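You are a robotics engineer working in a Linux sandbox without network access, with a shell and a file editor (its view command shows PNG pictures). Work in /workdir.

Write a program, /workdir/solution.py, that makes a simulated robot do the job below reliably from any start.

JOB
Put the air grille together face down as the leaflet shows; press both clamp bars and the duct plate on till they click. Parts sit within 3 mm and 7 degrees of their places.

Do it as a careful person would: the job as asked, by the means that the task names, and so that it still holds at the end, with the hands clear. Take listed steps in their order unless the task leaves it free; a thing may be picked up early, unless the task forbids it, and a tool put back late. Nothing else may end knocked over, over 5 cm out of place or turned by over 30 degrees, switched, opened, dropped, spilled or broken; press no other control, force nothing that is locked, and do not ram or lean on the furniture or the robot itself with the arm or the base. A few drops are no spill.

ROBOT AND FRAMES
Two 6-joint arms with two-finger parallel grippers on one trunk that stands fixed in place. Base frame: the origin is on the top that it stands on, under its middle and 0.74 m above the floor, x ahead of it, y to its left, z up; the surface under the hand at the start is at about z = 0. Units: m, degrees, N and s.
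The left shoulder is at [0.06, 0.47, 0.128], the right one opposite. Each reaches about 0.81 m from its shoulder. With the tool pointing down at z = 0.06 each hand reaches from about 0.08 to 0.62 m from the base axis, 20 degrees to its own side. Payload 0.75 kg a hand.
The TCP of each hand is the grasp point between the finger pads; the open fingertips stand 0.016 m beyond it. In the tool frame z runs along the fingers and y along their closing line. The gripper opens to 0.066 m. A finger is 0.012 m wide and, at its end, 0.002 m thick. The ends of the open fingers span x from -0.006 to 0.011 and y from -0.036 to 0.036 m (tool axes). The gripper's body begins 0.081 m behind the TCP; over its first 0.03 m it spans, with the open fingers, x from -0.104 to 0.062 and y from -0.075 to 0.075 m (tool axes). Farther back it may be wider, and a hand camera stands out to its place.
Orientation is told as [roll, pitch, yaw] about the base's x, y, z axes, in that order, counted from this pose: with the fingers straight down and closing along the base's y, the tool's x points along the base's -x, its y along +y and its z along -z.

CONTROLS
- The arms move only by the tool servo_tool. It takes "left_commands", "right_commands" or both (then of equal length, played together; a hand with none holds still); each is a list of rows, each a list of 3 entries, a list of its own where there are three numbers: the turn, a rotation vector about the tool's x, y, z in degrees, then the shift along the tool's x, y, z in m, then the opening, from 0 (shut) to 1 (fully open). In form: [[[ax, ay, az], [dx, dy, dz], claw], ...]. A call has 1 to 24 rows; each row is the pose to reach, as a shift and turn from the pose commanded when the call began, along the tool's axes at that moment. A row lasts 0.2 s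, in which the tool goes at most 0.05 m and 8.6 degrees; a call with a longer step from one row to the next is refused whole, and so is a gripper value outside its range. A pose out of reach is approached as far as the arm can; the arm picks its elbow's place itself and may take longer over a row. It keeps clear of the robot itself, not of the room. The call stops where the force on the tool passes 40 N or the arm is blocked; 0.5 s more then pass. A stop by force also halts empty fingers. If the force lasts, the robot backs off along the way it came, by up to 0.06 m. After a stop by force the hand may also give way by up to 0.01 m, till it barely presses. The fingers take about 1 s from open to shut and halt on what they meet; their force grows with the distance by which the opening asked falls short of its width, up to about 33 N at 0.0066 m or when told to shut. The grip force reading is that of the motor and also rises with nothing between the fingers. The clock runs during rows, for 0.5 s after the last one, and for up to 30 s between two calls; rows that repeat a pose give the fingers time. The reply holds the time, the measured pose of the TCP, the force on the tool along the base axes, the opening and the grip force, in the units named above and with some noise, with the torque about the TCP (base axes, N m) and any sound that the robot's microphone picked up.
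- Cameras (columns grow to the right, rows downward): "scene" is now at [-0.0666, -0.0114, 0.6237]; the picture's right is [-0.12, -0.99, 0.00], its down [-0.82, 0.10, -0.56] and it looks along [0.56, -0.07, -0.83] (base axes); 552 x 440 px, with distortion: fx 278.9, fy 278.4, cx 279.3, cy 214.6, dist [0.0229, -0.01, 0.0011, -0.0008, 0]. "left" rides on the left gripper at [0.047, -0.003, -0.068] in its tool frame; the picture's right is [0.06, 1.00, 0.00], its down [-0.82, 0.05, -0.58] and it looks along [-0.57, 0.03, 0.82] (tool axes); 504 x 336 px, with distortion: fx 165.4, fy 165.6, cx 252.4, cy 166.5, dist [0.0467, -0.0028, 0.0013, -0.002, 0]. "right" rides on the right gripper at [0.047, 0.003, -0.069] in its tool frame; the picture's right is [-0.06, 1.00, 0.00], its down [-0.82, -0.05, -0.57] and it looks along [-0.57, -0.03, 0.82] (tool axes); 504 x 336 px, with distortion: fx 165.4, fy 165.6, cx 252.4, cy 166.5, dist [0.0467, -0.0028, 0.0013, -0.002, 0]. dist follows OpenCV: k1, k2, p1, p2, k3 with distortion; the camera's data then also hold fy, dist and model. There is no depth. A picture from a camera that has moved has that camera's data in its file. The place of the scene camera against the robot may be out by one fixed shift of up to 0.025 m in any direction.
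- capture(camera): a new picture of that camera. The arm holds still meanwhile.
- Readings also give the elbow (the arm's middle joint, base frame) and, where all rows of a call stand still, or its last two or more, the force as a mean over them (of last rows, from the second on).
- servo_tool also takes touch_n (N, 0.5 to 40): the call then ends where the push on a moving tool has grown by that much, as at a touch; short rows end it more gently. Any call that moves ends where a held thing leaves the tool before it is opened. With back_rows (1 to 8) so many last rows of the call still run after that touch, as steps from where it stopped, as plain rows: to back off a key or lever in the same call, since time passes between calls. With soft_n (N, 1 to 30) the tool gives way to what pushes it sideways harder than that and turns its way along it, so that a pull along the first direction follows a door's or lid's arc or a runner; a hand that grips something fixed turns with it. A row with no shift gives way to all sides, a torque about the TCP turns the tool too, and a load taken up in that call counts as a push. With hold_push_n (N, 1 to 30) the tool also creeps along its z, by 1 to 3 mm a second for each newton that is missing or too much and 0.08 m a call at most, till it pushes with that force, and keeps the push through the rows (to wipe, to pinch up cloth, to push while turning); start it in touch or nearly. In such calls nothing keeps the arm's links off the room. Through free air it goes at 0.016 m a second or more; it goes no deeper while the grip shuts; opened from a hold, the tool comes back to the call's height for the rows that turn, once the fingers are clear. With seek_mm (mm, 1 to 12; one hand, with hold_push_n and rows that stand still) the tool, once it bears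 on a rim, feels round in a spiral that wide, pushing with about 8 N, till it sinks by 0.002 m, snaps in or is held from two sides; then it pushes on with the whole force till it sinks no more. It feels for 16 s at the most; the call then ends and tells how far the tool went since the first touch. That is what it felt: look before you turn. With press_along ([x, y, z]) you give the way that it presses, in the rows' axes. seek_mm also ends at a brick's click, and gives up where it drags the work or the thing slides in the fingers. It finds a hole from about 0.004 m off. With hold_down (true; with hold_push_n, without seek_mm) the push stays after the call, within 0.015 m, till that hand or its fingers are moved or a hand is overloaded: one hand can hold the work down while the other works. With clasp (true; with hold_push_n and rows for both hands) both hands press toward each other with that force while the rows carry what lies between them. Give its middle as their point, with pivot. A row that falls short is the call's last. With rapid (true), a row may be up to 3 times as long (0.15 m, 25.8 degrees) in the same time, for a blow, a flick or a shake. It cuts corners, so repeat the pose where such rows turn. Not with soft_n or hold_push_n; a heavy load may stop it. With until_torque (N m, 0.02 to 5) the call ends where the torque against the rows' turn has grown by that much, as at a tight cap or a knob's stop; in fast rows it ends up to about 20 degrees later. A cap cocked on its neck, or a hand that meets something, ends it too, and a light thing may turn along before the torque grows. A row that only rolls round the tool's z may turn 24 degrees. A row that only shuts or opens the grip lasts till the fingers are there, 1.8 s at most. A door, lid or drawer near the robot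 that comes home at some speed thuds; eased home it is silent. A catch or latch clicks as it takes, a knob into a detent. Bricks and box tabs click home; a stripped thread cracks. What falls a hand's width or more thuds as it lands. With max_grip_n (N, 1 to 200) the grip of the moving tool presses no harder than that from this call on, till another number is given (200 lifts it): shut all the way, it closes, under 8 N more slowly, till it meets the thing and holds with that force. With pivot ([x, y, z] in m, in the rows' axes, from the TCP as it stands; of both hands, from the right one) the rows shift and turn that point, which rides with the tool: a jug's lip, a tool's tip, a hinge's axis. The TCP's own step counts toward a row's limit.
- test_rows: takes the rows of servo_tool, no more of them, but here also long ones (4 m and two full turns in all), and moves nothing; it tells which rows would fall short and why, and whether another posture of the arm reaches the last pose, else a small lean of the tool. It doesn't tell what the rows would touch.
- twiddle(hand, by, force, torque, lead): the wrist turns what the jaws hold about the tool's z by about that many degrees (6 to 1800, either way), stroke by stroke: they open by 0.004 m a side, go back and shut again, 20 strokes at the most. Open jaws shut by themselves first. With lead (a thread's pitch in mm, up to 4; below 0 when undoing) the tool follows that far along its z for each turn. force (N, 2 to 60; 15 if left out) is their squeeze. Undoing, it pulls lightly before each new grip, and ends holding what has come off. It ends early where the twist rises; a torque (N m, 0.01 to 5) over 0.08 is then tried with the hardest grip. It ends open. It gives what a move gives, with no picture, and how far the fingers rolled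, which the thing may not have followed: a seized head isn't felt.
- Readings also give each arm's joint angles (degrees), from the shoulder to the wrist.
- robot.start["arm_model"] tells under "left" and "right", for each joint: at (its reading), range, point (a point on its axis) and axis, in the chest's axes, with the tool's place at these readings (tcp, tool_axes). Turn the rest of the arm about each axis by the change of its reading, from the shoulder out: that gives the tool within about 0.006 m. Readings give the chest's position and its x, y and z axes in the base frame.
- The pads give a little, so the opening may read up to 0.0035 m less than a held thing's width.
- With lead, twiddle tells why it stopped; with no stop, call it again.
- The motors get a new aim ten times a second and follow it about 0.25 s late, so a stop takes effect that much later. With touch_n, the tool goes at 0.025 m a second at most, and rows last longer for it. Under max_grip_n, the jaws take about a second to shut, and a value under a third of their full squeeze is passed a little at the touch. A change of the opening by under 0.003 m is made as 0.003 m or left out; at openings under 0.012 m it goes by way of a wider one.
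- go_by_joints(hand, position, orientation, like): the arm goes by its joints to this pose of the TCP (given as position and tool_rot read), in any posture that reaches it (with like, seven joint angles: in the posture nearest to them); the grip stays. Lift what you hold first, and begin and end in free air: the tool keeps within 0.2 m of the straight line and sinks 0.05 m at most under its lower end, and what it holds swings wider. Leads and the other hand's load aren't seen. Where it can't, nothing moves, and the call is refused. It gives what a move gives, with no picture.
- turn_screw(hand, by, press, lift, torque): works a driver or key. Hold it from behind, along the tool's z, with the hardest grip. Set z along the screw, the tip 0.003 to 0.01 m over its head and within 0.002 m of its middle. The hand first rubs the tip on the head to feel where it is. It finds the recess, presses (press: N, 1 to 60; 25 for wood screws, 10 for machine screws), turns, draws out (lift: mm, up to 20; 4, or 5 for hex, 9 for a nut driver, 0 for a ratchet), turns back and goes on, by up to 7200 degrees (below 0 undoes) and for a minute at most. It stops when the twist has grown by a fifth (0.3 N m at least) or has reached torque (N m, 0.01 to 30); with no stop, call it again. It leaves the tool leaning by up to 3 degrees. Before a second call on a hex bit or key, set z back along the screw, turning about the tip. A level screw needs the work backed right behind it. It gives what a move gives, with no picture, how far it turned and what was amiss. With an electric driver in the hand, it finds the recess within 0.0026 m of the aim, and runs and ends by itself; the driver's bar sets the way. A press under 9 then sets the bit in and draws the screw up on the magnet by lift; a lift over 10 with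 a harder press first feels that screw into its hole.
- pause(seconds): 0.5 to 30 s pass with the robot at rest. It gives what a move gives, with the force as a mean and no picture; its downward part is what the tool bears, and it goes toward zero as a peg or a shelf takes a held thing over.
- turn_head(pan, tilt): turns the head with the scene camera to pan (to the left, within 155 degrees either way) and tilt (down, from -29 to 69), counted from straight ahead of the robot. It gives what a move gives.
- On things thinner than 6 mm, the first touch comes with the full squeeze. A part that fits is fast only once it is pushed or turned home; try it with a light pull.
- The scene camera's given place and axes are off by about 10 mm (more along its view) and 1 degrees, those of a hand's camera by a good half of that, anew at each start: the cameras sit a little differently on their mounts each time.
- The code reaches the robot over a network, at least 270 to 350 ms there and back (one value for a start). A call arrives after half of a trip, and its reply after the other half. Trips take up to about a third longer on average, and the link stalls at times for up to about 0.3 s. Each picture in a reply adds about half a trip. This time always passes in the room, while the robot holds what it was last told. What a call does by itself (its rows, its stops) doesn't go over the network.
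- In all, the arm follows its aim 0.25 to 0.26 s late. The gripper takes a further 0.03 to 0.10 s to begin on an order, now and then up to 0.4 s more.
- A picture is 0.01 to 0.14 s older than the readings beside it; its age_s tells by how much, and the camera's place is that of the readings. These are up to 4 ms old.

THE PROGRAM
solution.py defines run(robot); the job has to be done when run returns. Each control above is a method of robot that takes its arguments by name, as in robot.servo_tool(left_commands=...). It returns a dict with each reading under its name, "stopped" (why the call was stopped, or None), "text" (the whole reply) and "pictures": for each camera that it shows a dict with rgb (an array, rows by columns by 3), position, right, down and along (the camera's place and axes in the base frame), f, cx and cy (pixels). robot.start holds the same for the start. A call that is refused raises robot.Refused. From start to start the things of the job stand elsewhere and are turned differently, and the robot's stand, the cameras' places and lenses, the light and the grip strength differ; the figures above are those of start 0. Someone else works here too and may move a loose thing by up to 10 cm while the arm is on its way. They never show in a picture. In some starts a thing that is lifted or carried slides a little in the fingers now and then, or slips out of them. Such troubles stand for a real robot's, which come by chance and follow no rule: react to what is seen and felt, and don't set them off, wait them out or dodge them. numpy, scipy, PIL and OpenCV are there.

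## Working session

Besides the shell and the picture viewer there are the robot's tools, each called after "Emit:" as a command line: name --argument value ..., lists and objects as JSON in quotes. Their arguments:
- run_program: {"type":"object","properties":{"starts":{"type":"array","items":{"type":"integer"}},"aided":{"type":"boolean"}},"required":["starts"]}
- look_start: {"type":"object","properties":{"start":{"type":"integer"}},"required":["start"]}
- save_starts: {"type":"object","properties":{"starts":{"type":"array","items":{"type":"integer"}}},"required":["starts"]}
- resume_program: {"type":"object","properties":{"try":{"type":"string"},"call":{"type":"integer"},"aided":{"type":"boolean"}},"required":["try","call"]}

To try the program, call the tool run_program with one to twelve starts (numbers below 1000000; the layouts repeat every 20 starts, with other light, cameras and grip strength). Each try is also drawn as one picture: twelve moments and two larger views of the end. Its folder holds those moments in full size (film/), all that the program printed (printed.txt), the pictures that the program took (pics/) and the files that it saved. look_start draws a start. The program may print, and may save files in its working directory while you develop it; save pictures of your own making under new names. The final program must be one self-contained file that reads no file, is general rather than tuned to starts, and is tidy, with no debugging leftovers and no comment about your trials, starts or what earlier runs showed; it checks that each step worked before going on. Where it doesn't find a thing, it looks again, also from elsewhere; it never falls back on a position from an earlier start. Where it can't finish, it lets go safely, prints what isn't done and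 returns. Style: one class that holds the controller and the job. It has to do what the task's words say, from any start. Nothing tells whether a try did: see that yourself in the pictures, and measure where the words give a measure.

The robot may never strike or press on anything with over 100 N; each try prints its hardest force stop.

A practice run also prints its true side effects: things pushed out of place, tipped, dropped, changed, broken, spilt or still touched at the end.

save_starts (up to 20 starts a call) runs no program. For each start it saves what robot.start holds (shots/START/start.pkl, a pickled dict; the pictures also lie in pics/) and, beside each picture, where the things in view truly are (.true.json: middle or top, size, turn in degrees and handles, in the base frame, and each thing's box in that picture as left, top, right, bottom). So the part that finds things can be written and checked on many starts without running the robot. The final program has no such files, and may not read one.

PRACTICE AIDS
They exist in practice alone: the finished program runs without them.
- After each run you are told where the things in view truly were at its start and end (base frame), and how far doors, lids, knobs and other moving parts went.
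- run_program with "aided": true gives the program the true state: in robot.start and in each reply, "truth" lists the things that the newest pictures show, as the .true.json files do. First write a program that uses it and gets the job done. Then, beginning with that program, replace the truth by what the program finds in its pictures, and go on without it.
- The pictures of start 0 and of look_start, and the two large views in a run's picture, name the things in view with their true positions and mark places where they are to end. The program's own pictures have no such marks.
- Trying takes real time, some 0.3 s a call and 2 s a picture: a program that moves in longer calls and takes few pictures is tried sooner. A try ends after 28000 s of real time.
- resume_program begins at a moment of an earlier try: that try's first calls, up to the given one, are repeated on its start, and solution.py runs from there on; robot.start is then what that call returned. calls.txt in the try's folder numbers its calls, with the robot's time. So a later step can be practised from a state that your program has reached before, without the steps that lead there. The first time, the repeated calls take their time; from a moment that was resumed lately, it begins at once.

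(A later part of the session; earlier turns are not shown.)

```bash
cd /workdir; cat > lib0.py <<'EOF'
import numpy as np, pickle, os
from scipy.spatial.transform import Rotation as Rot
R0=np.diag([-1.,1,-1])
def rpy2R(a): return Rot.from_euler('xyz',a,degrees=True).as_matrix()@R0
def R2rpy(R): return Rot.from_matrix(R@R0.T).as_euler('xyz',degrees=True)
class Bot:
    def __init__(s,robot):
        s.r=robot; s.last=robot.start; s.log=[]
        s.cmd={h:(np.array(s.last[h+'_position']),rpy2R(s.last[h+'_tool_rot'])) for h in('left','right')}
        s.g={h:min(1,s.last[h+'_grip_width']/0.066) for h in ('left','right')}
    def meas(s,h): return np.array(s.last[h+'_position']),rpy2R(s.last[h+'_tool_rot'])
    def rec(s,tag,r):
        s.last=r
        s.log.append((tag,{k:v for k,v in r.items()},{h:s.cmd[h] for h in s.cmd}))
    def show(s,h,tag=''):
        r=s.last;p,R=s.cmd[h]
        print(f"{tag} t={r['time']:.1f} {h} cmd {np.round(p,4)} {np.round(R2rpy(R),1)} got {r[h+'_position']} {r[h+'_tool_rot']} F {r[h+'_wrist_force']} g {r[h+'_grip_width']} {r[h+'_finger_force']} stop={r['stopped']} pics={list(r['pictures'])}")
    def move(s,h,p=None,rpy=None,g=None,step=0.04,astep=8,hold=0,R=None,**kw):
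        p0,Ra=s.cmd[h]
        p=p0 if p is None else np.array(p,float)
        Rb=R if R is not None else (Ra if rpy is None else rpy2R(rpy))
        if g is not None: s.g[h]=g
        rv=Rot.from_matrix(Ra.T@Rb).as_rotvec(degrees=True); d=Ra.T@(p-p0)
        n=max(1,int(np.ceil(max(np.linalg.norm(d)/step,np.linalg.norm(rv)/astep))))
        if n+hold>24:
            f=0.5
            s.move(h,p0+(p-p0)*f,R=Ra@Rot.from_rotvec(rv*f,degrees=True).as_matrix(),step=step,astep=astep,**kw)
            if s.last['stopped']: return s.last
            return s.move(h,p,R=Rb,step=step,astep=astep,hold=hold,**kw)
        rows=[[list(map(float,rv*min(1,k/n))),list(map(float,d*min(1,k/n))),float(s.g[h])] for k in range(1,n+1+hold)]
        r=s.r.servo_tool(**{h+'_commands':rows},**kw)
        s.cmd[h]=(p,Rb)
        s.rec('move',r); s.show(h)
        return r
    def cap(s,c):
        r=s.r.capture(camera=c); s.rec('cap '+c,r); return r
    def save(s,name='log.pkl'):
        pickle.dump(s.log,open(name,'wb'))
EOF
cat > explore_body.py <<'EOF'

def run(robot):
    b=Bot(robot)
    print(os.getcwd(), os.listdir('.'))
    print(robot.start.get('truth'))
    b.move('right',[0.3,-0.4,0.25],[0,0,0])
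    print(b.last['text']); print(b.last.keys())
    b.move('left',[0.3,0.4,0.25],[0,0,0])
    b.cap('scene'); print(b.last['text']); print(b.last.keys())
    # leaflet: centre (0.676,0.02,0.133)
    up=np.array([0.588,0,0.809]); n=np.array([-0.809,0,0.588]); c=np.array([0.676,0.02,0.133])
    for h in ('right',):
      for v in (0.075,-0.02,-0.11):
        for u in (-0.135,0,0.135):
            t=c+up*v+np.array([0,u,0])
            R=rpy2R([0,-38,0])
            cam=t+n*0.14
            p=cam-R@np.array([0.047,0.003,-0.069])
            b.move(h,p,R=R,hold=2)
            b.cap(h)
    b.move('right',[0.3,-0.4,0.25],[0,0,0])
    b.save()
EOF
cat lib0.py explore_body.py > solution.py
```

```text
(no output)
```

Emit:
run_program --starts '[0]' --aided true

```text
start 0: the program ran to its end; ended at 32 s after 22 calls; force stops 0; side effects: none; picture: runs/003_start0/film.png
truly, at the start (base frame, m): grille frame middle [0.335, 0.02, 0.022], turned -84.0 degrees; grille slat middle [0.225, 0.27, 0.019], turned -90.0 degrees; grille slat middle [0.253, 0.27, 0.019], turned -90.0 degrees; grille slat middle [0.281, 0.27, 0.019], turned -90.0 degrees; grille slat middle [0.309, 0.27, 0.019], turned -90.0 degrees; grille slat middle [0.337, 0.27, 0.019], turned -90.0 degrees; grille slat middle [0.365, 0.27, 0.019], turned -90.0 degrees; grille slat middle [0.393, 0.27, 0.019], turned -90.0 degrees; filter cassette middle [0.237, -0.291, 0.021], turned 123.0 degrees; draught shutter middle [0.537, 0.302, 0.028], turned -70.0 degrees; clamp bar middle [0.427, 0.27, 0.014], turned 0.0 degrees; clamp bar middle [0.459, 0.27, 0.014], turned 0.0 degrees; duct plate middle [0.485, -0.225, 0.032], turned -90.0 degrees; grille slat board middle [0.38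, 0.27, 0.009], turned -90.0 degrees; grille filter board middle [0.39, -0.225, 0.005], turned -90.0 degrees; air grille leaflet middle [0.676, 0.02, 0.133], turned -90.0 degrees
truly, at the end (base frame, m): grille frame middle [0.335, 0.02, 0.022], turned -84.0 degrees; grille slat middle [0.225, 0.27, 0.019], turned -90.0 degrees; grille slat middle [0.253, 0.27, 0.019], turned -90.0 degrees; grille slat middle [0.281, 0.27, 0.019], turned -90.0 degrees; grille slat middle [0.309, 0.27, 0.019], turned -90.0 degrees; grille slat middle [0.337, 0.27, 0.019], turned -90.0 degrees; grille slat middle [0.365, 0.27, 0.019], turned -90.0 degrees; grille slat middle [0.393, 0.27, 0.019], turned -90.0 degrees; filter cassette middle [0.237, -0.291, 0.021], turned 123.0 degrees; draught shutter middle [0.537, 0.302, 0.028], turned -70.0 degrees; clamp bar middle [0.427, 0.27, 0.014], turned 0.0 degrees; clamp bar middle [0.459, 0.27, 0.014], turned 0.0 degrees; duct plate middle [0.485, -0.225, 0.032], turned -90.0 degrees; grille slat board middle [0.38, 0.27, 0.009], turned -90.0 degrees
.5, 0.0, 106.8, 0.6, 93.5, 16.2]
right_elbow: [0.0129, -0.484, 0.4301]
right joints allow a turn about the tool's z of: [160.0, -190.0]
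chest position: [0.0, 0.0, 0.1279]
chest axes: [[1.0, 0.0, 0.0], [0.0, 1.0, 0.0], [0.0, 0.0, 1.0]]
head pan, tilt: [-7.0, 55.6]
dict_keys(['stopped', 'text', 'time', 'left_position', 'left_tool_rot', 'left_wrist_force', 'left_torque', 'left_grip_width', 'left_finger_force', 'left_joint angles', 'left_elbow', 'right_position', 'right_tool_rot', 'right_wrist_force', 'right_torque', 'right_grip_width', 'right_finger_force', 'right_joint angles', 'right_elbow', "right joints allow a turn about the tool's z of", 'chest position', 'chest axes', 'head pan, tilt', 'truth', 'pictures'])
 t=4.1 left cmd [0.3  0.4  0.25] [0. 0. 0.] got [0.302, 0.3991, 0.2491] [-0.2, 0.0, 0.2] F [3.2, -2.4, 3.4] g 0.0661 0.0 stop=None pics=[]
taken
dict_keys(['stopped', 'text', 'taken', 'truth', 'pictures'])
 t=7.5 right cmd [ 0.6864 -0.118   0.2506] [  0. -38.   0.] got [0.6017, -0.1834, 0.2495] [0.7, -29.0, -0.6] F [-2.8, -2.2, -1.5] g 0.0661 0.1 stop=None pics=[]
 t=9.0 right cmd [0.6864 0.017  0.2506] [  0. -38.   0.] got [0.6006, -0.182, 0.2478] [0.6, -28.8, -0.5] F [-2.7, -2.7, 0.8] g 0.0661 0.1 stop=None pics=[]
 t=10.4 right cmd [0.6864 0.152  0.2506] [  0. -38.   0.] got [0.6002, -0.179, 0.2477] [0.7, -29.0, -0.6] F [-2.3, -1.1, 0.6] g 0.0661 0.2 stop=None pics=[]
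 t=13.9 right cmd [ 0.6305 -0.118   0.1737] [  0. -38.   0.] got [0.5355, -0.4455, 0.1719] [1.4, -28.7, -0.9] F [8.1, 1.0, 1.1] g 0.0661 0.1 stop=None pics=[]
 t=16.4 right cmd [0.6305 0.017  0.1737] [  0. -38.   0.] got [0.5298, -0.3112, 0.1766] [0.8, -29.1, -0.2] F [-6.2, -3.0, -3.0] g 0.0661 0.1 stop=None pics=[]
 t=18.9 right cmd [0.6305 0.152  0.1737] [  0. -38.   0.] got [0.5306, -0.1796, 0.1772] [0.4, -29.2, 0.1] F [-6.8, -6.3, -2.9] g 0.0661 0.0 stop=None pics=[]
 t=22.2 right cmd [ 0.5776 -0.118   0.1009] [  0. -38.   0.] got [0.4703, -0.4447, 0.1087] [1.4, -29.0, -0.9] F [6.4, 2.2, -0.8] g 0.0661 0.0 stop=None pics=[]
 t=24.6 right cmd [0.5776 0.017  0.1009] [  0. -38.   0.] got [0.4671, -0.3129, 0.1123] [0.7, -29.3, -0.3] F [-4.8, -3.1, -0.2] g 0.0661 0.1 stop=None pics=[]
 t=27.1 right cmd [0.5776 0.152  0.1009] [  0. -38.   0.] got [0.4659, -0.1777, 0.1169] [0.3, -29.3, -0.1] F [-3.5, -4.9, -0.6] g 0.0661 0.0 stop=None pics=[]
 t=31.6 right cmd [ 0.3  -0.4   0.25] [0. 0. 0.] got [0.2178, -0.728, 0.2897] [2.5, 7.8, 0.1] F [-2.8, 5.1, -4.8] g 0.0661 0.0 stop=None pics=[]
```

```bash
cd /workdir; ls runs/003_start0 runs/003_start0/*/; head -c 6000 runs/003_start0/printed.txt; cat runs/003_start0/calls.txt | cut -c1-300; python3 -c "
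import pickle
L=pickle.load(open('runs/003_start0/log.pkl','rb'))
for i in (3,5): print(L[i][1]['text'])
"
```

```text
runs/003_start0:
calls.txt
film
film.png
log.pkl
pics
printed.txt
solution.py

runs/003_start0/film/:
00_0s.png
01_4s.png
02_4s.png
03_10s.png
04_10s.png
05_16s.png
06_16s.png
07_22s.png
08_22s.png
09_27s.png
10_27s.png
11_32s.png

runs/003_start0/pics/:
000_left.json
000_left.png
000_right.json
000_right.png
000_scene.json
000_scene.png
003_scene.json
003_scene.png
005_right.json
005_right.png
007_right.json
007_right.png
010_right.json
010_right.png
012_right.json
012_right.png
015_right.json
015_right.png
017_right.json
017_right.png
020_right.json
020_right.png
022_right.json
022_right.png
024_right.json
024_right.png
/workdir/runs/003_start0 ['.link', 'solution.py', 'printed.txt', 'pics']
[{'name': 'grille frame', 'centre': [0.335, 0.02, 0.022], 'size': [0.21, 0.21, 0.044], 'yaw': -84.0, 'tilt': 0, 'foot_top_z': [0.0, 0.044]}, {'name': 'grille slat', 'centre': [0.225, 0.27, 0.019], 'size': [0.158, 0.003, 0.02], 'yaw': -90.0, 'tilt': 0, 'foot_top_z': [0.009, 0.029]}, {'name': 'grille slat', 'centre': [0.253, 0.27, 0.019], 'size': [0.158, 0.003, 0.02], 'yaw': -90.0, 'tilt': 0, 'foot_top_z': [0.009, 0.029]}, {'name': 'grille slat', 'centre': [0.281, 0.27, 0.019], 'size': [0.158, 0.003, 0.02], 'yaw': -90.0, 'tilt': 0, 'foot_top_z': [0.009, 0.029]}, {'name': 'grille slat', 'centre': [0.309, 0.27, 0.019], 'size': [0.158, 0.003, 0.02], 'yaw': -90.0, 'tilt': 0, 'foot_top_z': [0.009, 0.029]}, {'name': 'grille slat', 'centre': [0.337, 0.27, 0.019], 'size': [0.158, 0.003, 0.02], 'yaw': -90.0, 'tilt': 0, 'foot_top_z': [0.009, 0.029]}, {'name': 'grille slat', 'centre': [0.365, 0.27, 0.019], 'size': [0.158, 0.003, 0.02], 'yaw': -90.0, 'tilt': 0, 'foot_top_z': [0.009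, 0.029]}, {'name': 'grille slat', 'centre': [0.393, 0.27, 0.019], 'size': [0.158, 0.003, 0.02], 'yaw': -90.0, 'tilt': 0, 'foot_top_z': [0.009, 0.029]}, {'name': 'filter cassette', 'centre': [0.237, -0.291, 0.021], 'size': [0.158, 0.158, 0.024], 'yaw': 123.0, 'tilt': 0, 'foot_top_z': [0.009, 0.033]}, {'name': 'draught shutter', 'centre': [0.537, 0.302, 0.028], 'size': [0.072, 0.072, 0.038], 'yaw': -70.0, 'tilt': 0, 'foot_top_z': [0.009, 0.047]}, {'name': 'clamp bar', 'centre': [0.427, 0.27, 0.014], 'size': [0.012, 0.159, 0.01], 'yaw': 0.0, 'tilt': 0, 'foot_top_z': [0.009, 0.019]}, {'name': 'clamp bar', 'centre': [0.459, 0.27, 0.014], 'size': [0.012, 0.159, 0.01], 'yaw': 0.0, 'tilt': 0, 'foot_top_z': [0.009, 0.019]}, {'name': 'duct plate', 'centre': [0.485, -0.225, 0.032], 'size': [0.177, 0.177, 0.046], 'yaw': -90.0, 'tilt': 0, 'foot_top_z': [0.009, 0.055]}, {'name': 'grille slat board', 'centre': [0.38, 0.27, 0.009], 'size': [0.22, 0.36, 0.017], 'yaw': -90.0, 'tilt': 0, 'foot_top_z': [0.0, 0.017]}, {'name': 'grille filter board', 'centre': [0.39, -0.225, 0.005], 'size': [0.21, 0.38, 0.009], 'yaw': -90.0, 'tilt': 0, 'foot_top_z': [0.0, 0.009]}, {'name': 'air grille leaflet', 'centre': [0.676, 0.02, 0.133], 'size': [0.42, 0.193, 0.265], 'yaw': -90.0, 'tilt': 0, 'foot_top_z': [0.0, 0.265]}]
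 t=2.5 right cmd [ 0.3  -0.4   0.25] [0. 0. 0.] got [0.3005, -0.3981, 0.2497] [0.6, -0.1, -0.1] F [3.5, 2.7, 2.2] g 0.0661 0.0 stop=None pics=[]
time: 2.5
left_position: [0.4006, 0.3173, 0.2198]
left_tool_rot: [0.4, 1.1, -0.2]
left_wrist_force: [-0.6, 1.4, -1.4]
left_torque: [0.0, -0.06, 0.02]
left_grip_width: 0.0661
left_finger_force: 0.1
left_joint angles: [24.1, 3.4, 0.0, 87.4, 0.1, 90.4, 23.8]
left_elbow: [0.1312, 0.4379, 0.424]
right_position: [0.3005, -0.3981, 0.2497]
right_tool_rot: [0.6, -0.1, -0.1]
right_wrist_force: [3.5, 2.7, 2.2]
right_torque: [-0.01, -0.05, -0.09]
right_grip_width: 0.0661
right_finger_force: 0.0
right_joint angles: [16.2, -20.5, 0.0, 106.8, 0.6, 93.5, 16.2]
right_elbow: [0.0129, -0.484, 0.4301]
right joints allow a turn about the tool's z of: [160.0, -190.0]
chest position: [0.0, 0.0, 0.1279]
chest axes: [[1.0, 0.0, 0.0], [0.0, 1.0, 0.0], [0.0, 0.0, 1.0]]
head pan, tilt: [-7.0, 55.6]
dict_keys(['stopped', 'text', 'time', 'left_position', 'left_tool_rot', 'left_wrist_force', 'left_torque', 'left_grip_width', 'left_finger_force', 'left_joint angles', 'left_elbow', 'right_position', 'right_tool_rot', 'right_wrist_force', 'right_torque', 'right_grip_width', 'right_finger_force', 'right_joint angles', 'right_elbow', "right joints allow a turn about the tool's z of", 'chest position', 'chest axes', 'head pan, tilt', 'truth', 'pictures'])
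 t=4.1 left cmd [0.3  0.4  0.25] [0. 0. 0.] got [0.302, 0.3991, 0.2491] [-0.2, 0.0, 0.2] F [3.2, -2.4, 3.4] g 0.0661 0.0 stop=None pics=[]
taken
dict_keys(['stopped', 'text', 'taken', 'truth', 'pictures'])
 t=7.5 right cmd [ 0.6864 -0.118   0.2506] [  0. -38.   0.] got [0.6017, -0.1834, 0.2495] [0.7, -29.0, -0.6] F [-2.8, -2.2, -1.5] g 0.0661 0.1 stop=None pics=[]
 t=9.0 right cmd [0.6864 0.017  0.2506] [  0. -38.   0.] got [0.6006, -0.182, 0.2478] [0.6, -28.8, -0.5] F [-2.7, -2.7, 0.8] g 0.0661 0.1 stop=None pics=[]
 t=10.4 right cmd [0.6864 0.152  0.2506] [  0. -38.   0.] got [0.6002, -0.179, 0.2477] [0.7, -29.0, -0.6] F [-2.3, -1.1, 0.6] g 0.0661 0.2 stop=None pics=[]
 t=13.9 right cmd [ 0.6305 -0.118   0.1737] [  0. -38.   0.] got [0.5355, -0.4455, 0.1719] [1.4, -28.7, -0.9] F [8.1, 1.0, 1.1] g 0.0661 0.1 stop=None pics=[]
 t=16.4 right cmd [0.6305 0.017  0.1737] [  0. -38.   0.] got [0.5298, -0.3112, 0.1766] [0.8, -29.1, -0.2] F [-6.2, -3.0, -3.0] g 0.0661 0.1 stop=None pics=[]
 t=18.9 right cmd [0.6305 0.152  0.1737] [  0. -38.   0.] got [0.5306, -0.1796, 0.1772] [0.4, -29.2, 0.1] F [-6.8, -6.3, -2.9] g 0.0661 0.0 stop=None pics=[]
 t=22.2 right cmd [ 0.5776 -0.118   0.1009] [  0. -38.   0.] got [0.4703, -0.4447, 0.1087] [1.4, -29.0, -0.9] F [6.4, 2.2, -0.8] g 0.0661 0.0 stop=None pics=[]
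 t=24.6 right cmd [0.5776 0.017  0.1009] [  0. -38.   0.] got [0.4671, -0.3129, 0.1123] [0.7, -29.3, -0.3] F [-4.8, -3.1, -0.2] g 0.0661 0.1 stop=None pics=[]
 t=27.1 right cmd [0.5776 0.152  0.1009] [  0. -38.   0.] got [0.4659, -0.1777, 0.1169] [0.3, -29.3, -0.1] F [-3.5, -4.9, -0.6] g 0.0661 0.0 stop=None pics=[]
 t=31.6 right cmd [ 0.3  -0.4   0.25] [0. 0. 0.] got [0.2178, -0.728, 0.2897] [2.5, 7.8, 0.1] F [-2.8, 5.1, -4.8] g 0.0661 0.0 stop=None pics=[]
1 2.5 s servo_tool
2 4.1 s servo_tool
3 4.4 s capture
4 7.5 s servo_tool
5 7.8 s capture
6 9.0 s servo_tool
7 9.3 s capture
8 10.4 s servo_tool
9 10.8 s capture
10 13.9 s servo_tool
11 14.2 s capture
12 16.4 s servo_tool
13 16.7 s capture
14 18.9 s servo_tool
15 19.2 s capture
16 22.2 s servo_tool
17 22.5 s capture
18 24.6 s servo_tool
19 24.9 s capture
20 27.1 s servo_tool
21 27.4 s capture
22 31.6 s servo_tool
time: 7.5
left_position: [0.3004, 0.4001, 0.2486]
left_tool_rot: [-0.1, 0.0, 0.1]
left_wrist_force: [3.5, -2.1, 3.2]
left_torque: [-0.05, 0.05, 0.08]
left_grip_width: 0.0661
left_finger_force: 0.0
left_joint angles: [16.1, -20.5, 0.0, 106.9, 0.1, 93.6, 16.2]
left_elbow: [0.013, 0.4838, 0.4301]
right_position: [0.6017, -0.1834, 0.2495]
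right_tool_rot: [0.7, -29.0, -0.6]
right_wrist_force: [-2.8, -2.2, -1.5]
right_torque: [0.08, -0.04, -0.06]
right_grip_width: 0.0661
right_finger_force: 0.1
right_joint angles: [32.6, 48.4, 0.0, 13.5, -14.7, 92.8, 28.9]
right_elbow: [0.2819, -0.3281, 0.2829]
right hand out of reach, approached as far as the arm can: row 10 (row 10: the arm is stretched; short by 0.025 m and 2.0 degrees)
right joints allow a turn about the tool's z of: [140.0, -200.0]
chest position: [0.0, 0.0, 0.1279]
chest axes: [[1.0, 0.0, 0.0], [0.0, 1.0, 0.0], [0.0, 0.0, 1.0]]
head pan, tilt: [-7.0, 55.6]
time: 9.0
left_position: [0.3003, 0.4002, 0.2485]
left_tool_rot: [0.0, 0.0, 0.1]
left_wrist_force: [4.0, -1.3, 1.5]
left_torque: [0.04, 0.05, 0.08]
left_grip_width: 0.0661
left_finger_force: 0.0
left_joint angles: [16.1, -20.5, 0.0, 106.9, 0.1, 93.6, 16.2]
left_elbow: [0.013, 0.4838, 0.4301]
right_position: [0.6006, -0.182, 0.2478]
right_tool_rot: [0.6, -28.8, -0.5]
right_wrist_force: [-2.7, -2.7, 0.8]
right_torque: [0.1, -0.04, -0.03]
right_grip_width: 0.0661
right_finger_force: 0.1
right_joint angles: [32.8, 48.7, 0.0, 13.2, -14.9, 93.1, 29.0]
right_elbow: [0.282, -0.3259, 0.2811]
right hand out of reach, approached as far as the arm can: row 1 (row 1: the arm is stretched; short by 0.032 m and 0.0 degrees)
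right joints allow a turn about the tool's z of: [140.0, -200.0]
chest position: [0.0, 0.0, 0.1279]
chest axes: [[1.0, 0.0, 0.0], [0.0, 1.0, 0.0], [0.0, 0.0, 1.0]]
head pan, tilt: [-7.0, 55.6]
```

View /workdir/runs/003_start0/film.png

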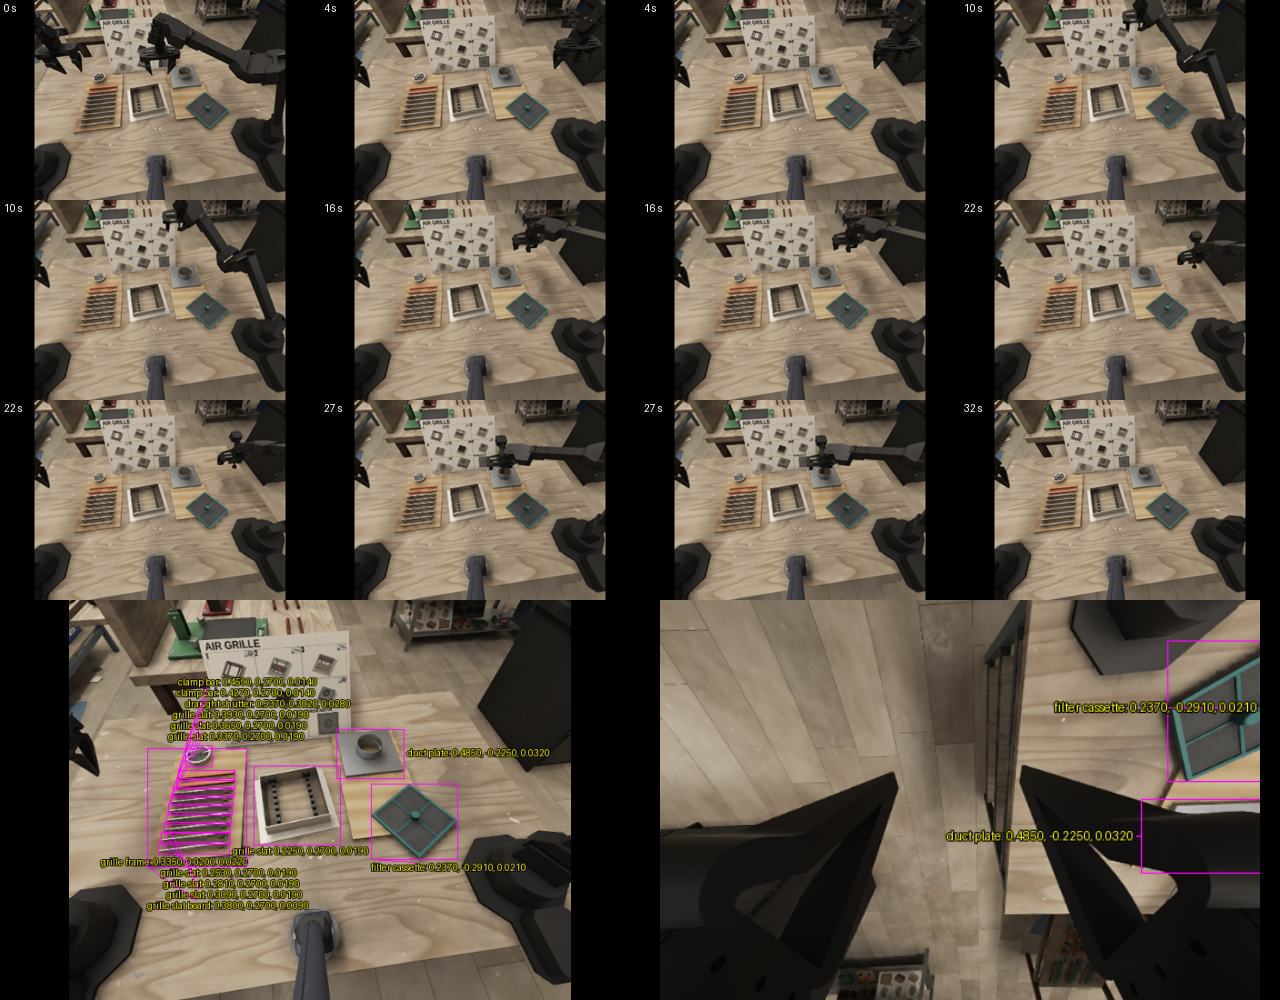

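```bash
cd /workdir; cat > kin.py <<'EOF'
import numpy as np
from scipy.spatial.transform import Rotation as Rot
L1=np.hypot(0.06,0.3); A1=np.arctan2(0.06,0.3); L2=0.3; L3=0.2
def fk(h,q):
    s=1 if h=='left' else -1
    q=np.radians([q[0],q[1],q[3],q[4],q[5],q[6]])
    p=np.array([0.06,0.47*s,0.128]); R=Rot.from_euler('z',-s*q[0]).as_matrix()
    R=R@Rot.from_euler('y',q[1]+B1).as_matrix(); p=p+R@np.array([0.06,0,0.3]); el=p
    R=R@Rot.from_euler('y',q[2]+B2).as_matrix(); p=p+R@np.array([L2,0,0]); w=p
    R=R@Rot.from_euler('x',-s*q[3]).as_matrix()@Rot.from_euler('y',q[4]).as_matrix()@Rot.from_euler('x',-s*q[5]).as_matrix()
    p=p+R@np.array([L3,0,0])
    return p,R@np.array([[0,0,1],[0,1,0],[-1,0,0.]]),el,w
B1=0;B2=0
EOF
python3 - <<'EOF'
import pickle,numpy as np,kin
from lib0 import *
for s in (0,1,17):
    st=pickle.load(open(f'shots/{s}/start.pkl','rb'))
    for h in('left','right'):
        m=st['arm_model'][h];P=np.array(m['point'])
        print(h,m['at'],np.linalg.norm(P[3]-P[1]),np.linalg.norm(P[5]-P[3]),np.linalg.norm(np.array(m['tcp'])-P[5]))
        u=P[3]-P[1];f=P[5]-P[3]
        print(np.degrees(np.arctan2(np.hypot(*u[:2]),u[2]))-m['at'][1], np.degrees(np.arctan2(np.hypot(*f[:2]),f[2]))-m['at'][1]-m['at'][3])
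kin.B2=-np.pi/2
L=pickle.load(open('runs/003_start0/log.pkl','rb'))
for t,r,c in L:
    if t=='move':
      for h in('right','left'):
        p,R,el,w=kin.fk(h,r[h+'_joint angles'])
        print(h,np.round(p-r[h+'_position'],4),np.round(R2rpy(R)-r[h+'_tool_rot'],1),np.round(el-r[h+'_elbow'],4))
EOF
```

```text
left [24.07, 3.43, 0.0, 87.43, 0.05, 90.34, 23.85] 0.30586575486641193 0.29990661879991914 0.19974178331035294
11.236064700763219 -0.0002634443158626709
right [54.91, 31.87, 0.0, 45.54, 0.06, 104.01, 54.31] 0.30589633865085736 0.30005134560604785 0.19976258408420733
11.217379585173045 0.0201645876550387
left [48.81, -4.06, 0.0, 79.3, 0.06, 105.78, 48.66] 0.3058855178003692 0.30001843276705514 0.19973006784157463
11.220315404037292 0.007092547412554495
right [54.95, 32.4, 0.0, 44.55, 0.12, 104.39, 54.49] 0.3058876264251302 0.2999838995679602 0.19965500244171197
11.23128410462217 0.007204024511814566
left [36.27, -10.69, 0.0, 87.44, -0.06, 104.37, 36.14] 0.30591337009029207 0.29995314634122444 0.19973547506639874
11.225682122646914 -0.009934176227659464
right [0.02, -3.72, 0.0, 99.29, 0.03, 85.52, 0.26] 0.3059262819700197 0.29992482391426023 0.19973429850679128
11.232960273528269 0.017036993723522187
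right [ 0.0002  0.0002 -0.0003] [0.  0.1 0.1] [ 0.0002  0.0004 -0.0001]
left [ 0.0002 -0.0001 -0.    ] [-0.   0.  -0.1] [-0.0003  0.0004 -0.0001]
right [ 0.0005 -0.      0.0001] [-0. -0.  0.] [ 0.0007  0.0006 -0.0001]
left [ 0.0004 -0.0003  0.0001] [ 0.   0.1 -0.1] [-0.0002  0.0001  0.0005]
right [ 0.0005 -0.     -0.0009] [0.  0.1 0.1] [ 0.0007  0.0004 -0.0006]
left [0.0002 0.0001 0.0003] [ 0.  0. -0.] [ 0.0001 -0.0002 -0.0001]
right [ 0.0008 -0.0002 -0.0009] [-0.1  0.   0.1] [ 0.0007 -0.0006 -0.0002]
left [ 0.0003 -0.      0.0004] [-0.1  0.  -0. ] [ 0.0001 -0.0002 -0.0001]
right [-0.0001  0.0006 -0.0005] [-0.   0.   0.1] [ 0.0005  0.0006 -0.0004]
left [ 0.0005 -0.0001 -0.0001] [-0.1  0.  -0. ] [ 0.0001 -0.0002 -0.0001]
right [ 0.0003  0.     -0.0004] [-0.  0.  0.] [ 0.0004 -0.     -0.0006]
left [ 0.0007 -0.0002  0.    ] [-0.1  0.  -0. ] [ 0.0001 -0.0002 -0.0001]
right [ 0.0003  0.0004 -0.0008] [-0.1  0.1  0.1] [ 0.0005  0.0003 -0.0001]
left [ 0.0005  0.0001 -0.0004] [ 0.   0.1 -0.1] [ 0.0012 -0.0003 -0.0001]
right [-0.0001  0.0007 -0.0009] [-0.   0.1  0. ] [ 0.0001  0.0006 -0.0002]
left [ 0.0004 -0.      0.    ] [-0.  -0.  -0.1] [ 0.0006 -0.0002 -0.0002]
right [ 0.0004  0.0003 -0.0003] [0.1 0.1 0. ] [ 0.0004 -0.0001  0.0003]
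left [ 0.0005 -0.0002  0.    ] [-0.  -0.  -0.1] [ 0.0006 -0.0002 -0.0002]
right [ 0.0003 -0.0002 -0.0007] [-0.1  0.1  0.1] [ 0.0004 -0.0003  0.0003]
left [0.0007 0.0001 0.    ] [-0.  0.  0.] [ 0.0006 -0.0003 -0.0002]
right [0.0005 0.0005 0.    ] [ 0.  -0.   0.1] [-0.0003  0.      0.0001]
left [ 0.0005  0.0002 -0.0005] [0.  0.1 0. ] [ 0.0006 -0.0003 -0.0002]
right [ 0.     -0.0004 -0.0005] [ 0.1  0.1 -0.1] [ 0.0003 -0.0001  0.0004]
left [ 0.0006  0.0001 -0.0005] [0.  0.1 0. ] [ 0.0006 -0.0003 -0.0002]
```

```bash
cd /workdir; cat >> lib0.py <<'EOF'
SH={'left':np.array([0.06,0.47,0.128]),'right':np.array([0.06,-0.47,0.128])}
CAM=np.array([0.047,0,-0.068])
def reach(h,p,R): return np.linalg.norm(np.array(p)-0.1997*R[:,2]-SH[h])
EOF
cat > explore_body.py <<'EOF'

def plan():
    up=np.array([0.588,0,0.809]); n=np.array([-0.809,0,0.588]); c=np.array([0.676,0.02,0.133])
    out=[]
    for h,us in (('right',(-0.135,0)),('left',(0.135,0))):
      for u in us:
        for v in ((0.085,-0.01,-0.105) if u else (-0.105,-0.01,0.085)):
            t=c+up*v+np.array([0,u,0])
            best=None
            for yaw in range(-45,46,5):
              for pitch in range(-80,-20,5):
                R=rpy2R([0,pitch,yaw])
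                for D in (0.12,0.13,0.14,0.15,0.16,0.18,0.2):
                    d=R@np.array([-np.sin(np.radians(13)),0,np.cos(np.radians(13))])
                    cam=t-d*D; p=cam-R@CAM
                    tips=[p+R@np.array([0,s*0.036,0.016]) for s in(-1,1)]
                    if reach(h,p,R)>0.592 or min((x-c)@n for x in tips)<0.03: continue
                    if (p+R@np.array([0.09,0,-0.1]))[2]<0.06: continue
                    sc=D/(-d@n)
                    if best is None or sc<best[0]: best=(sc,p,[0,pitch,yaw],D)
            out.append((h,)+best)
    return out
def run(robot):
    b=Bot(robot)
    b.move('right',[0.3,-0.4,0.25],[0,0,0])
    b.move('left',[0.3,0.4,0.25],[0,0,0])
    P=plan()
    for h,s in (('right',-1),('left',1)):
        for q in P:
            if q[0]!=h: continue
            b.move(h,q[2],q[3],hold=2); b.cap(h)
        b.move(h,[0.45,s*0.25,0.25],[0,-45,0])
        b.move(h,[0.3,s*0.4,0.25],[0,0,0])
    b.save()
EOF
cat lib0.py explore_body.py > solution.py; python3 -c "
from solution import *
for q in plan(): print(q)"
```

```text
('right', np.float64(0.13310387218098152), array([ 0.69063946, -0.12123149,  0.24057283]), [0, -65, 10], 0.12)
('right', np.float64(0.12148568588052089), array([ 0.64550126, -0.115     ,  0.17168339]), [0, -50, 0], 0.12)
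('right', np.float64(0.12148568588052089), array([ 0.58964126, -0.115     ,  0.09482839]), [0, -50, 0], 0.12)
('right', np.float64(0.1273045929177387), array([0.58201632, 0.01717904, 0.0898428 ]), [0, -60, 5], 0.12)
('right', np.float64(0.15014131250056892), array([0.62720687, 0.0043809 , 0.16579694]), [0, -65, 20], 0.13)
('right', np.float64(0.19912986717990075), array([ 0.6606704 , -0.01045437,  0.23479874]), [0, -75, 25], 0.15)
('left', np.float64(0.1273045929177387), array([0.69373632, 0.15782096, 0.2435528 ]), [0, -60, -5], 0.12)
('left', np.float64(0.12148568588052089), array([0.64550126, 0.155     , 0.17168339]), [0, -50, 0], 0.12)
('left', np.float64(0.12148568588052089), array([0.58964126, 0.155     , 0.09482839]), [0, -50, 0], 0.12)
('left', np.float64(0.12366539082927096), array([0.58565837, 0.02      , 0.09250474]), [0, -55, 0], 0.12)
('left', np.float64(0.13310387218098152), array([0.63477946, 0.02623149, 0.16371783]), [0, -65, -10], 0.12)
('left', np.float64(0.16660917922142235), array([0.67704705, 0.03781014, 0.23410075]), [0, -75, -20], 0.13)
```

Emit:
run_program --starts '[0]' --aided true

```text
start 0: the program ran to its end; ended at 45 s after 30 calls; force stops 0; side effects: none; picture: runs/004_start0/film.png
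truly, at the start (base frame, m): grille frame middle [0.335, 0.02, 0.022], turned -84.0 degrees; grille slat middle [0.225, 0.27, 0.019], turned -90.0 degrees; grille slat middle [0.253, 0.27, 0.019], turned -90.0 degrees; grille slat middle [0.281, 0.27, 0.019], turned -90.0 degrees; grille slat middle [0.309, 0.27, 0.019], turned -90.0 degrees; grille slat middle [0.337, 0.27, 0.019], turned -90.0 degrees; grille slat middle [0.365, 0.27, 0.019], turned -90.0 degrees; grille slat middle [0.393, 0.27, 0.019], turned -90.0 degrees; filter cassette middle [0.237, -0.291, 0.021], turned 123.0 degrees; draught shutter middle [0.537, 0.302, 0.028], turned -70.0 degrees; clamp bar middle [0.427, 0.27, 0.014], turned 0.0 degrees; clamp bar middle [0.459, 0.27, 0.014], turned 0.0 degrees; duct plate middle [0.485, -0.225, 0.032], turned -90.0 degrees; grille slat board middle [0.38, 0.27, 0.009], turned -90.0 degrees; grille filter board middle [0.39, -0.225, 0.005], turned -90.0 degrees; air grille leaflet middle [0.676, 0.02, 0.133], turned -90.0 degrees
truly, at the end (base frame, m): grille frame middle [0.335, 0.02, 0.022], turned -84.0 degrees; grille slat middle [0.225, 0.27, 0.019], turned -90.0 degrees; grille slat middle [0.253, 0.27, 0.019], turned -90.0 degrees; grille slat middle [0.281, 0.27, 0.019], turned -90.0 degrees; grille slat middle [0.309, 0.27, 0.019], turned -90.0 degrees; grille slat middle [0.337, 0.27, 0.019], turned -90.0 degrees; grille slat middle [0.365, 0.27, 0.019], turned -90.0 degrees; grille slat middle [0.393, 0.27, 0.019], turned -90.0 degrees; filter cassette middle [0.237, -0.291, 0.021], turned 123.0 degrees; draught shutter middle [0.537, 0.302, 0.028], turned -70.0 degrees; clamp bar middle [0.427, 0.27, 0.014], turned 0.0 degrees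; clamp bar middle [0.459, 0.27, 0.014], turned 0.0 degrees; duct plate middle [0.485, -0.225, 0.032], turned -90.0 degrees; grille slat board middle [0.38, 0.27, 0.009], turned -90.0 degrees; grille filter board middle [0.39, -0.225, 0.005], turned -90.0 degrees
truly, parts that move: pipe bender lever turns from 0 (shut) to 80 (open) degrees: -0 at the start, -0 to -0 on the way, -0 at the end
61 0.0 stop=None pics=[]
 t=8.1 right cmd [ 0.6906 -0.1212  0.2406] [ -0. -65.  10.] got [0.692, -0.1261, 0.2382] [1.5, -63.9, 8.4] F [-11.5, -8.8, -3.1] g 0.0661 0.1 stop=None pics=[]
 t=10.3 right cmd [ 0.6455 -0.115   0.1717] [  0. -50.   0.] got [0.6468, -0.1161, 0.1763] [1.1, -50.2, -0.6] F [2.6, 1.0, 2.1] g 0.0661 0.0 stop=None pics=[]
 t=12.6 right cmd [ 0.5896 -0.115   0.0948] [  0. -50.   0.] got [0.5899, -0.1158, 0.082] [-0.6, -49.0, 0.4] F [8.5, 7.4, -2.1] g 0.0661 0.1 stop=None pics=[]
 t=15.1 right cmd [0.582  0.0172 0.0898] [  0. -60.   5.] got [0.5795, 0.0179, 0.0889] [0.5, -59.6, 4.4] F [-6.7, -9.3, 1.4] g 0.0661 0.0 stop=None pics=[]
 t=17.4 right cmd [0.6272 0.0044 0.1658] [ -0. -65.  20.] got [0.6276, 0.0057, 0.1435] [-1.4, -63.1, 20.7] F [3.6, 3.4, -3.2] g 0.0661 0.0 stop=None pics=[]
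 t=19.4 right cmd [ 0.6607 -0.0105  0.2348] [ -0. -75.  25.] got [0.6633, -0.0105, 0.2083] [0.0, -72.7, 24.7] F [-0.3, 0.1, -2.8] g 0.0661 0.0 stop=None pics=[]
 t=22.3 right cmd [ 0.45 -0.25  0.25] [  0. -45.   0.] got [0.451, -0.2484, 0.2469] [0.9, -45.1, -0.6] F [4.2, 4.6, 1.2] g 0.0661 0.1 stop=None pics=[]
 t=24.4 right cmd [ 0.3  -0.4   0.25] [0. 0. 0.] got [0.2997, -0.3994, 0.2497] [0.8, -0.3, -0.1] F [5.0, 2.5, 2.2] g 0.0661 0.1 stop=None pics=[]
 t=28.0 left cmd [0.6937 0.1578 0.2436] [ -0. -60.  -5.] got [0.6968, 0.162, 0.2422] [0.4, -59.3, -5.0] F [-11.2, 7.8, -3.1] g 0.0661 0.1 stop=None pics=[]
 t=30.3 left cmd [0.6455 0.155  0.1717] [  0. -50.   0.] got [0.6499, 0.1554, 0.1562] [1.5, -49.1, -1.1] F [11.1, -7.9, 0.2] g 0.0661 0.1 stop=None pics=[]
 t=32.6 left cmd [0.5896 0.155  0.0948] [  0. -50.   0.] got [0.5906, 0.1553, 0.0834] [1.7, -49.4, -1.1] F [6.8, -5.8, -1.5] g 0.0661 0.0 stop=None pics=[]
 t=35.0 left cmd [0.5857 0.02   0.0925] [  0. -55.   0.] got [0.5873, 0.0201, 0.0899] [0.8, -54.7, -0.7] F [-9.2, 10.8, 0.3] g 0.0661 0.1 stop=None pics=[]
 t=37.3 left cmd [0.6348 0.0262 0.1637] [  0. -65. -10.] got [0.6358, 0.0229, 0.1416] [3.3, -63.5, -13.0] F [7.8, -8.9, -1.9] g 0.0661 0.0 stop=None pics=[]
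 t=39.6 left cmd [0.677  0.0378 0.2341] [ -0. -75. -20.] got [0.6779, 0.0346, 0.209] [2.3, -72.7, -22.2] F [0.5, -1.3, -3.0] g 0.0661 0.0 stop=None pics=[]
 t=42.4 left cmd [0.45 0.25 0.25] [  0. -45.   0.] got [0.4507, 0.2482, 0.2484] [0.3, -45.4, 0.0] F [4.0, -3.8, 0.2] g 0.0661 0.1 stop=None pics=[]
 t=44.5 left cmd [0.3  0.4  0.25] [0. 0. 0.] got [0.302, 0.3961, 0.252] [-0.1, -0.7, 0.0] F [3.2, -1.1, 2.2] g 0.0661 0.0 stop=None pics=[]
```

```bash
cd /workdir; ls runs/004_start0/pics/*.png; cat > mont.py <<'EOF'
import sys,glob
from PIL import Image,ImageDraw
def mont(files,out,cols=3,scale=1,rot=False,crop=None):
    ims=[]
    for f in files:
        im=Image.open(f).convert('RGB')
        if crop: im=im.crop(crop)
        if rot and 'scene' not in f: im=im.rotate(180)
        im=im.resize((int(im.width*scale),int(im.height*scale)),Image.BICUBIC)
        ImageDraw.Draw(im).text((2,2),f.split('/')[-1],fill=(255,255,0))
        ims.append(im)
    W=max(i.width for i in ims);H=max(i.height for i in ims)
    o=Image.new('RGB',(W*cols,H*((len(ims)+cols-1)//cols)))
    for k,i in enumerate(ims): o.paste(i,((k%cols)*W,(k//cols)*H))
    o.save(out)
if __name__=='__main__':
    mont(sys.argv[4:],sys.argv[1],int(sys.argv[2]),float(sys.argv[3]))
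EOF
python3 -c "
from mont import *
F=sorted(glob.glob('runs/004_start0/pics/*.png'))[3:]
mont(F,'v/a.png',3,1,True)"
```

```text
runs/004_start0/pics/000_left.png
runs/004_start0/pics/000_right.png
runs/004_start0/pics/000_scene.png
runs/004_start0/pics/005_right.png
runs/004_start0/pics/007_right.png
runs/004_start0/pics/009_right.png
runs/004_start0/pics/012_right.png
runs/004_start0/pics/014_right.png
runs/004_start0/pics/016_right.png
runs/004_start0/pics/022_left.png
runs/004_start0/pics/024_left.png
runs/004_start0/pics/026_left.png
runs/004_start0/pics/029_left.png
runs/004_start0/pics/031_left.png
runs/004_start0/pics/033_left.png
```

View /workdir/v/a.png

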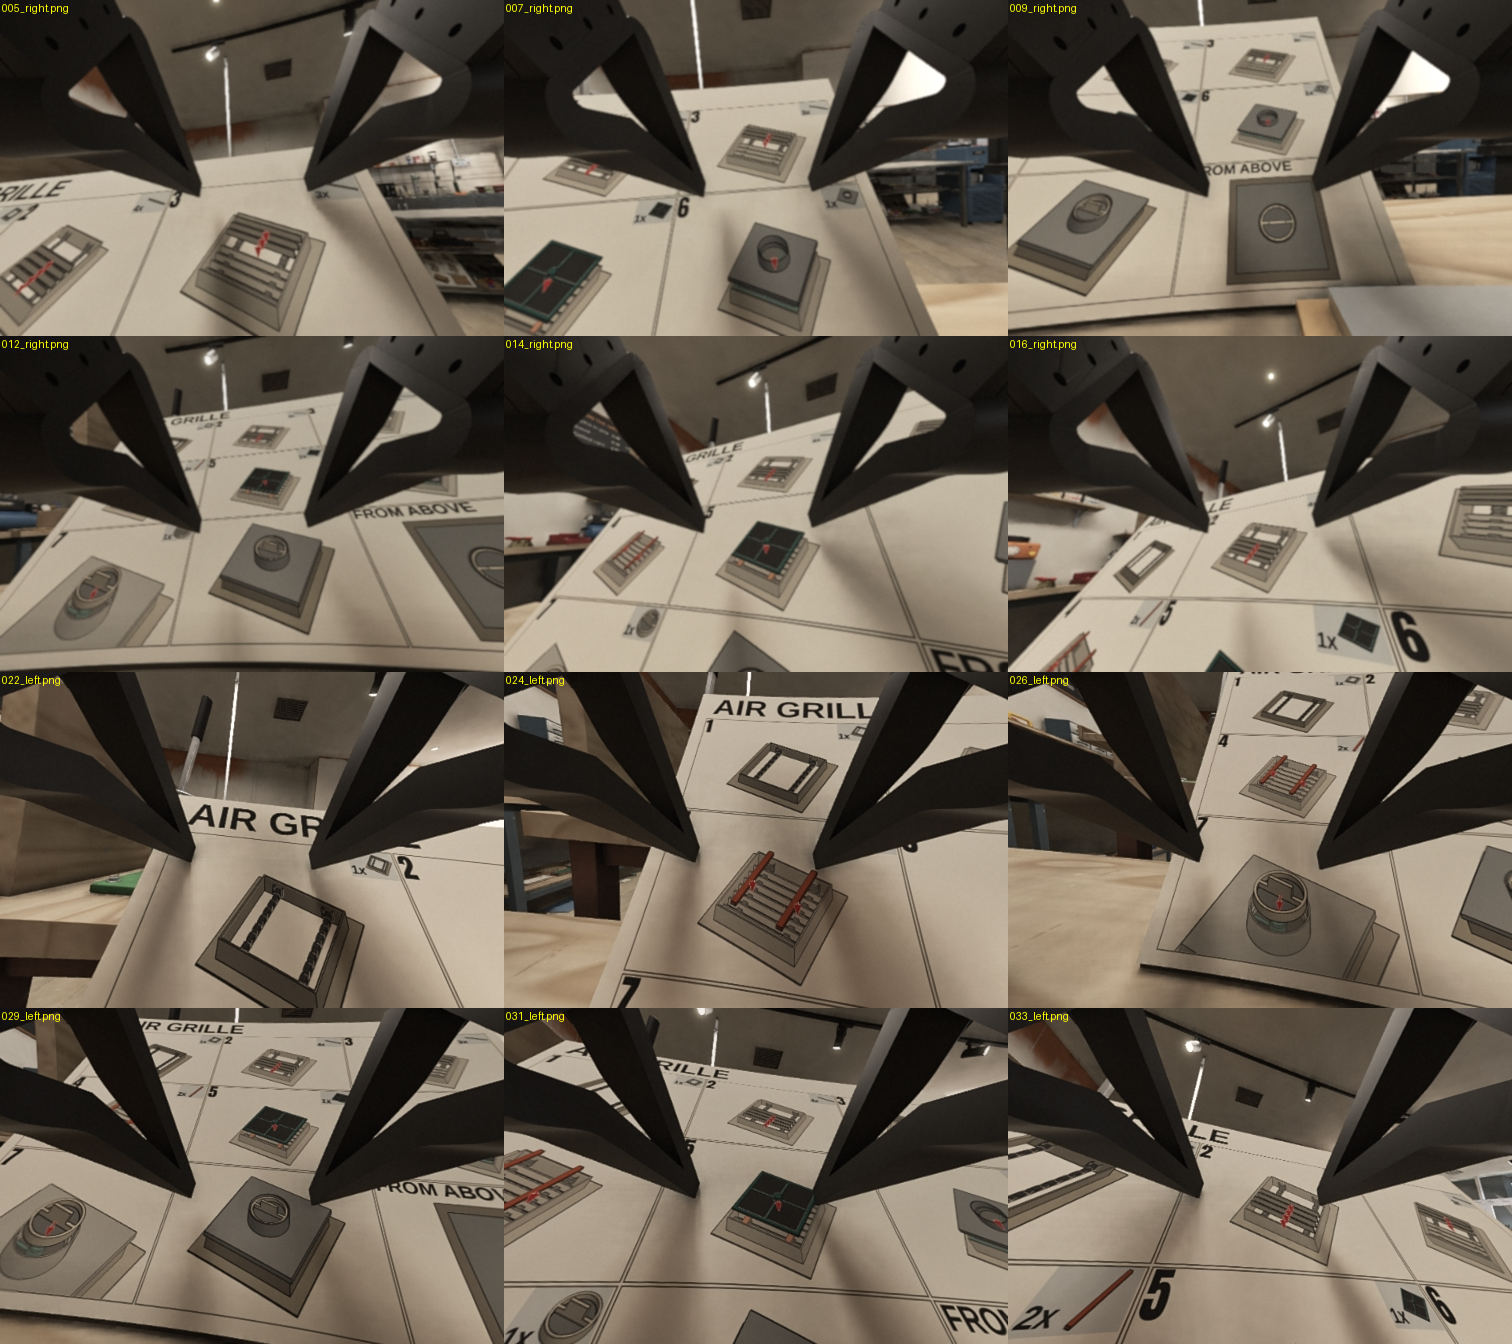

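```bash
cd /workdir; python3 -c "
from PIL import Image
def c(f,box): 
    im=Image.open('runs/004_start0/pics/'+f).rotate(180).crop(box); s=min(750/im.width,620/im.height); return im.resize((int(im.width*s),int(im.height*s)),Image.LANCZOS)
A=[c('022_left.png',(180,180,400,336)),c('033_left.png',(220,150,350,270)),c('005_right.png',(160,170,370,336)),c('024_left.png',(180,170,360,320))]
B=[c('026_left.png',(160,170,400,320)),c('029_left.png',(170,150,360,320)),c('009_right.png',(190,160,350,300)),c('031_left.png',(190,150,350,280))]
for n,L in (('a',A),('b',B)):
    o=Image.new('RGB',(1500,1240))
    for k,i in enumerate(L): o.paste(i,((k%2)*750,(k//2)*620))
    o.save(f'v/{n}.png')
"
```

```text
(no output)
```

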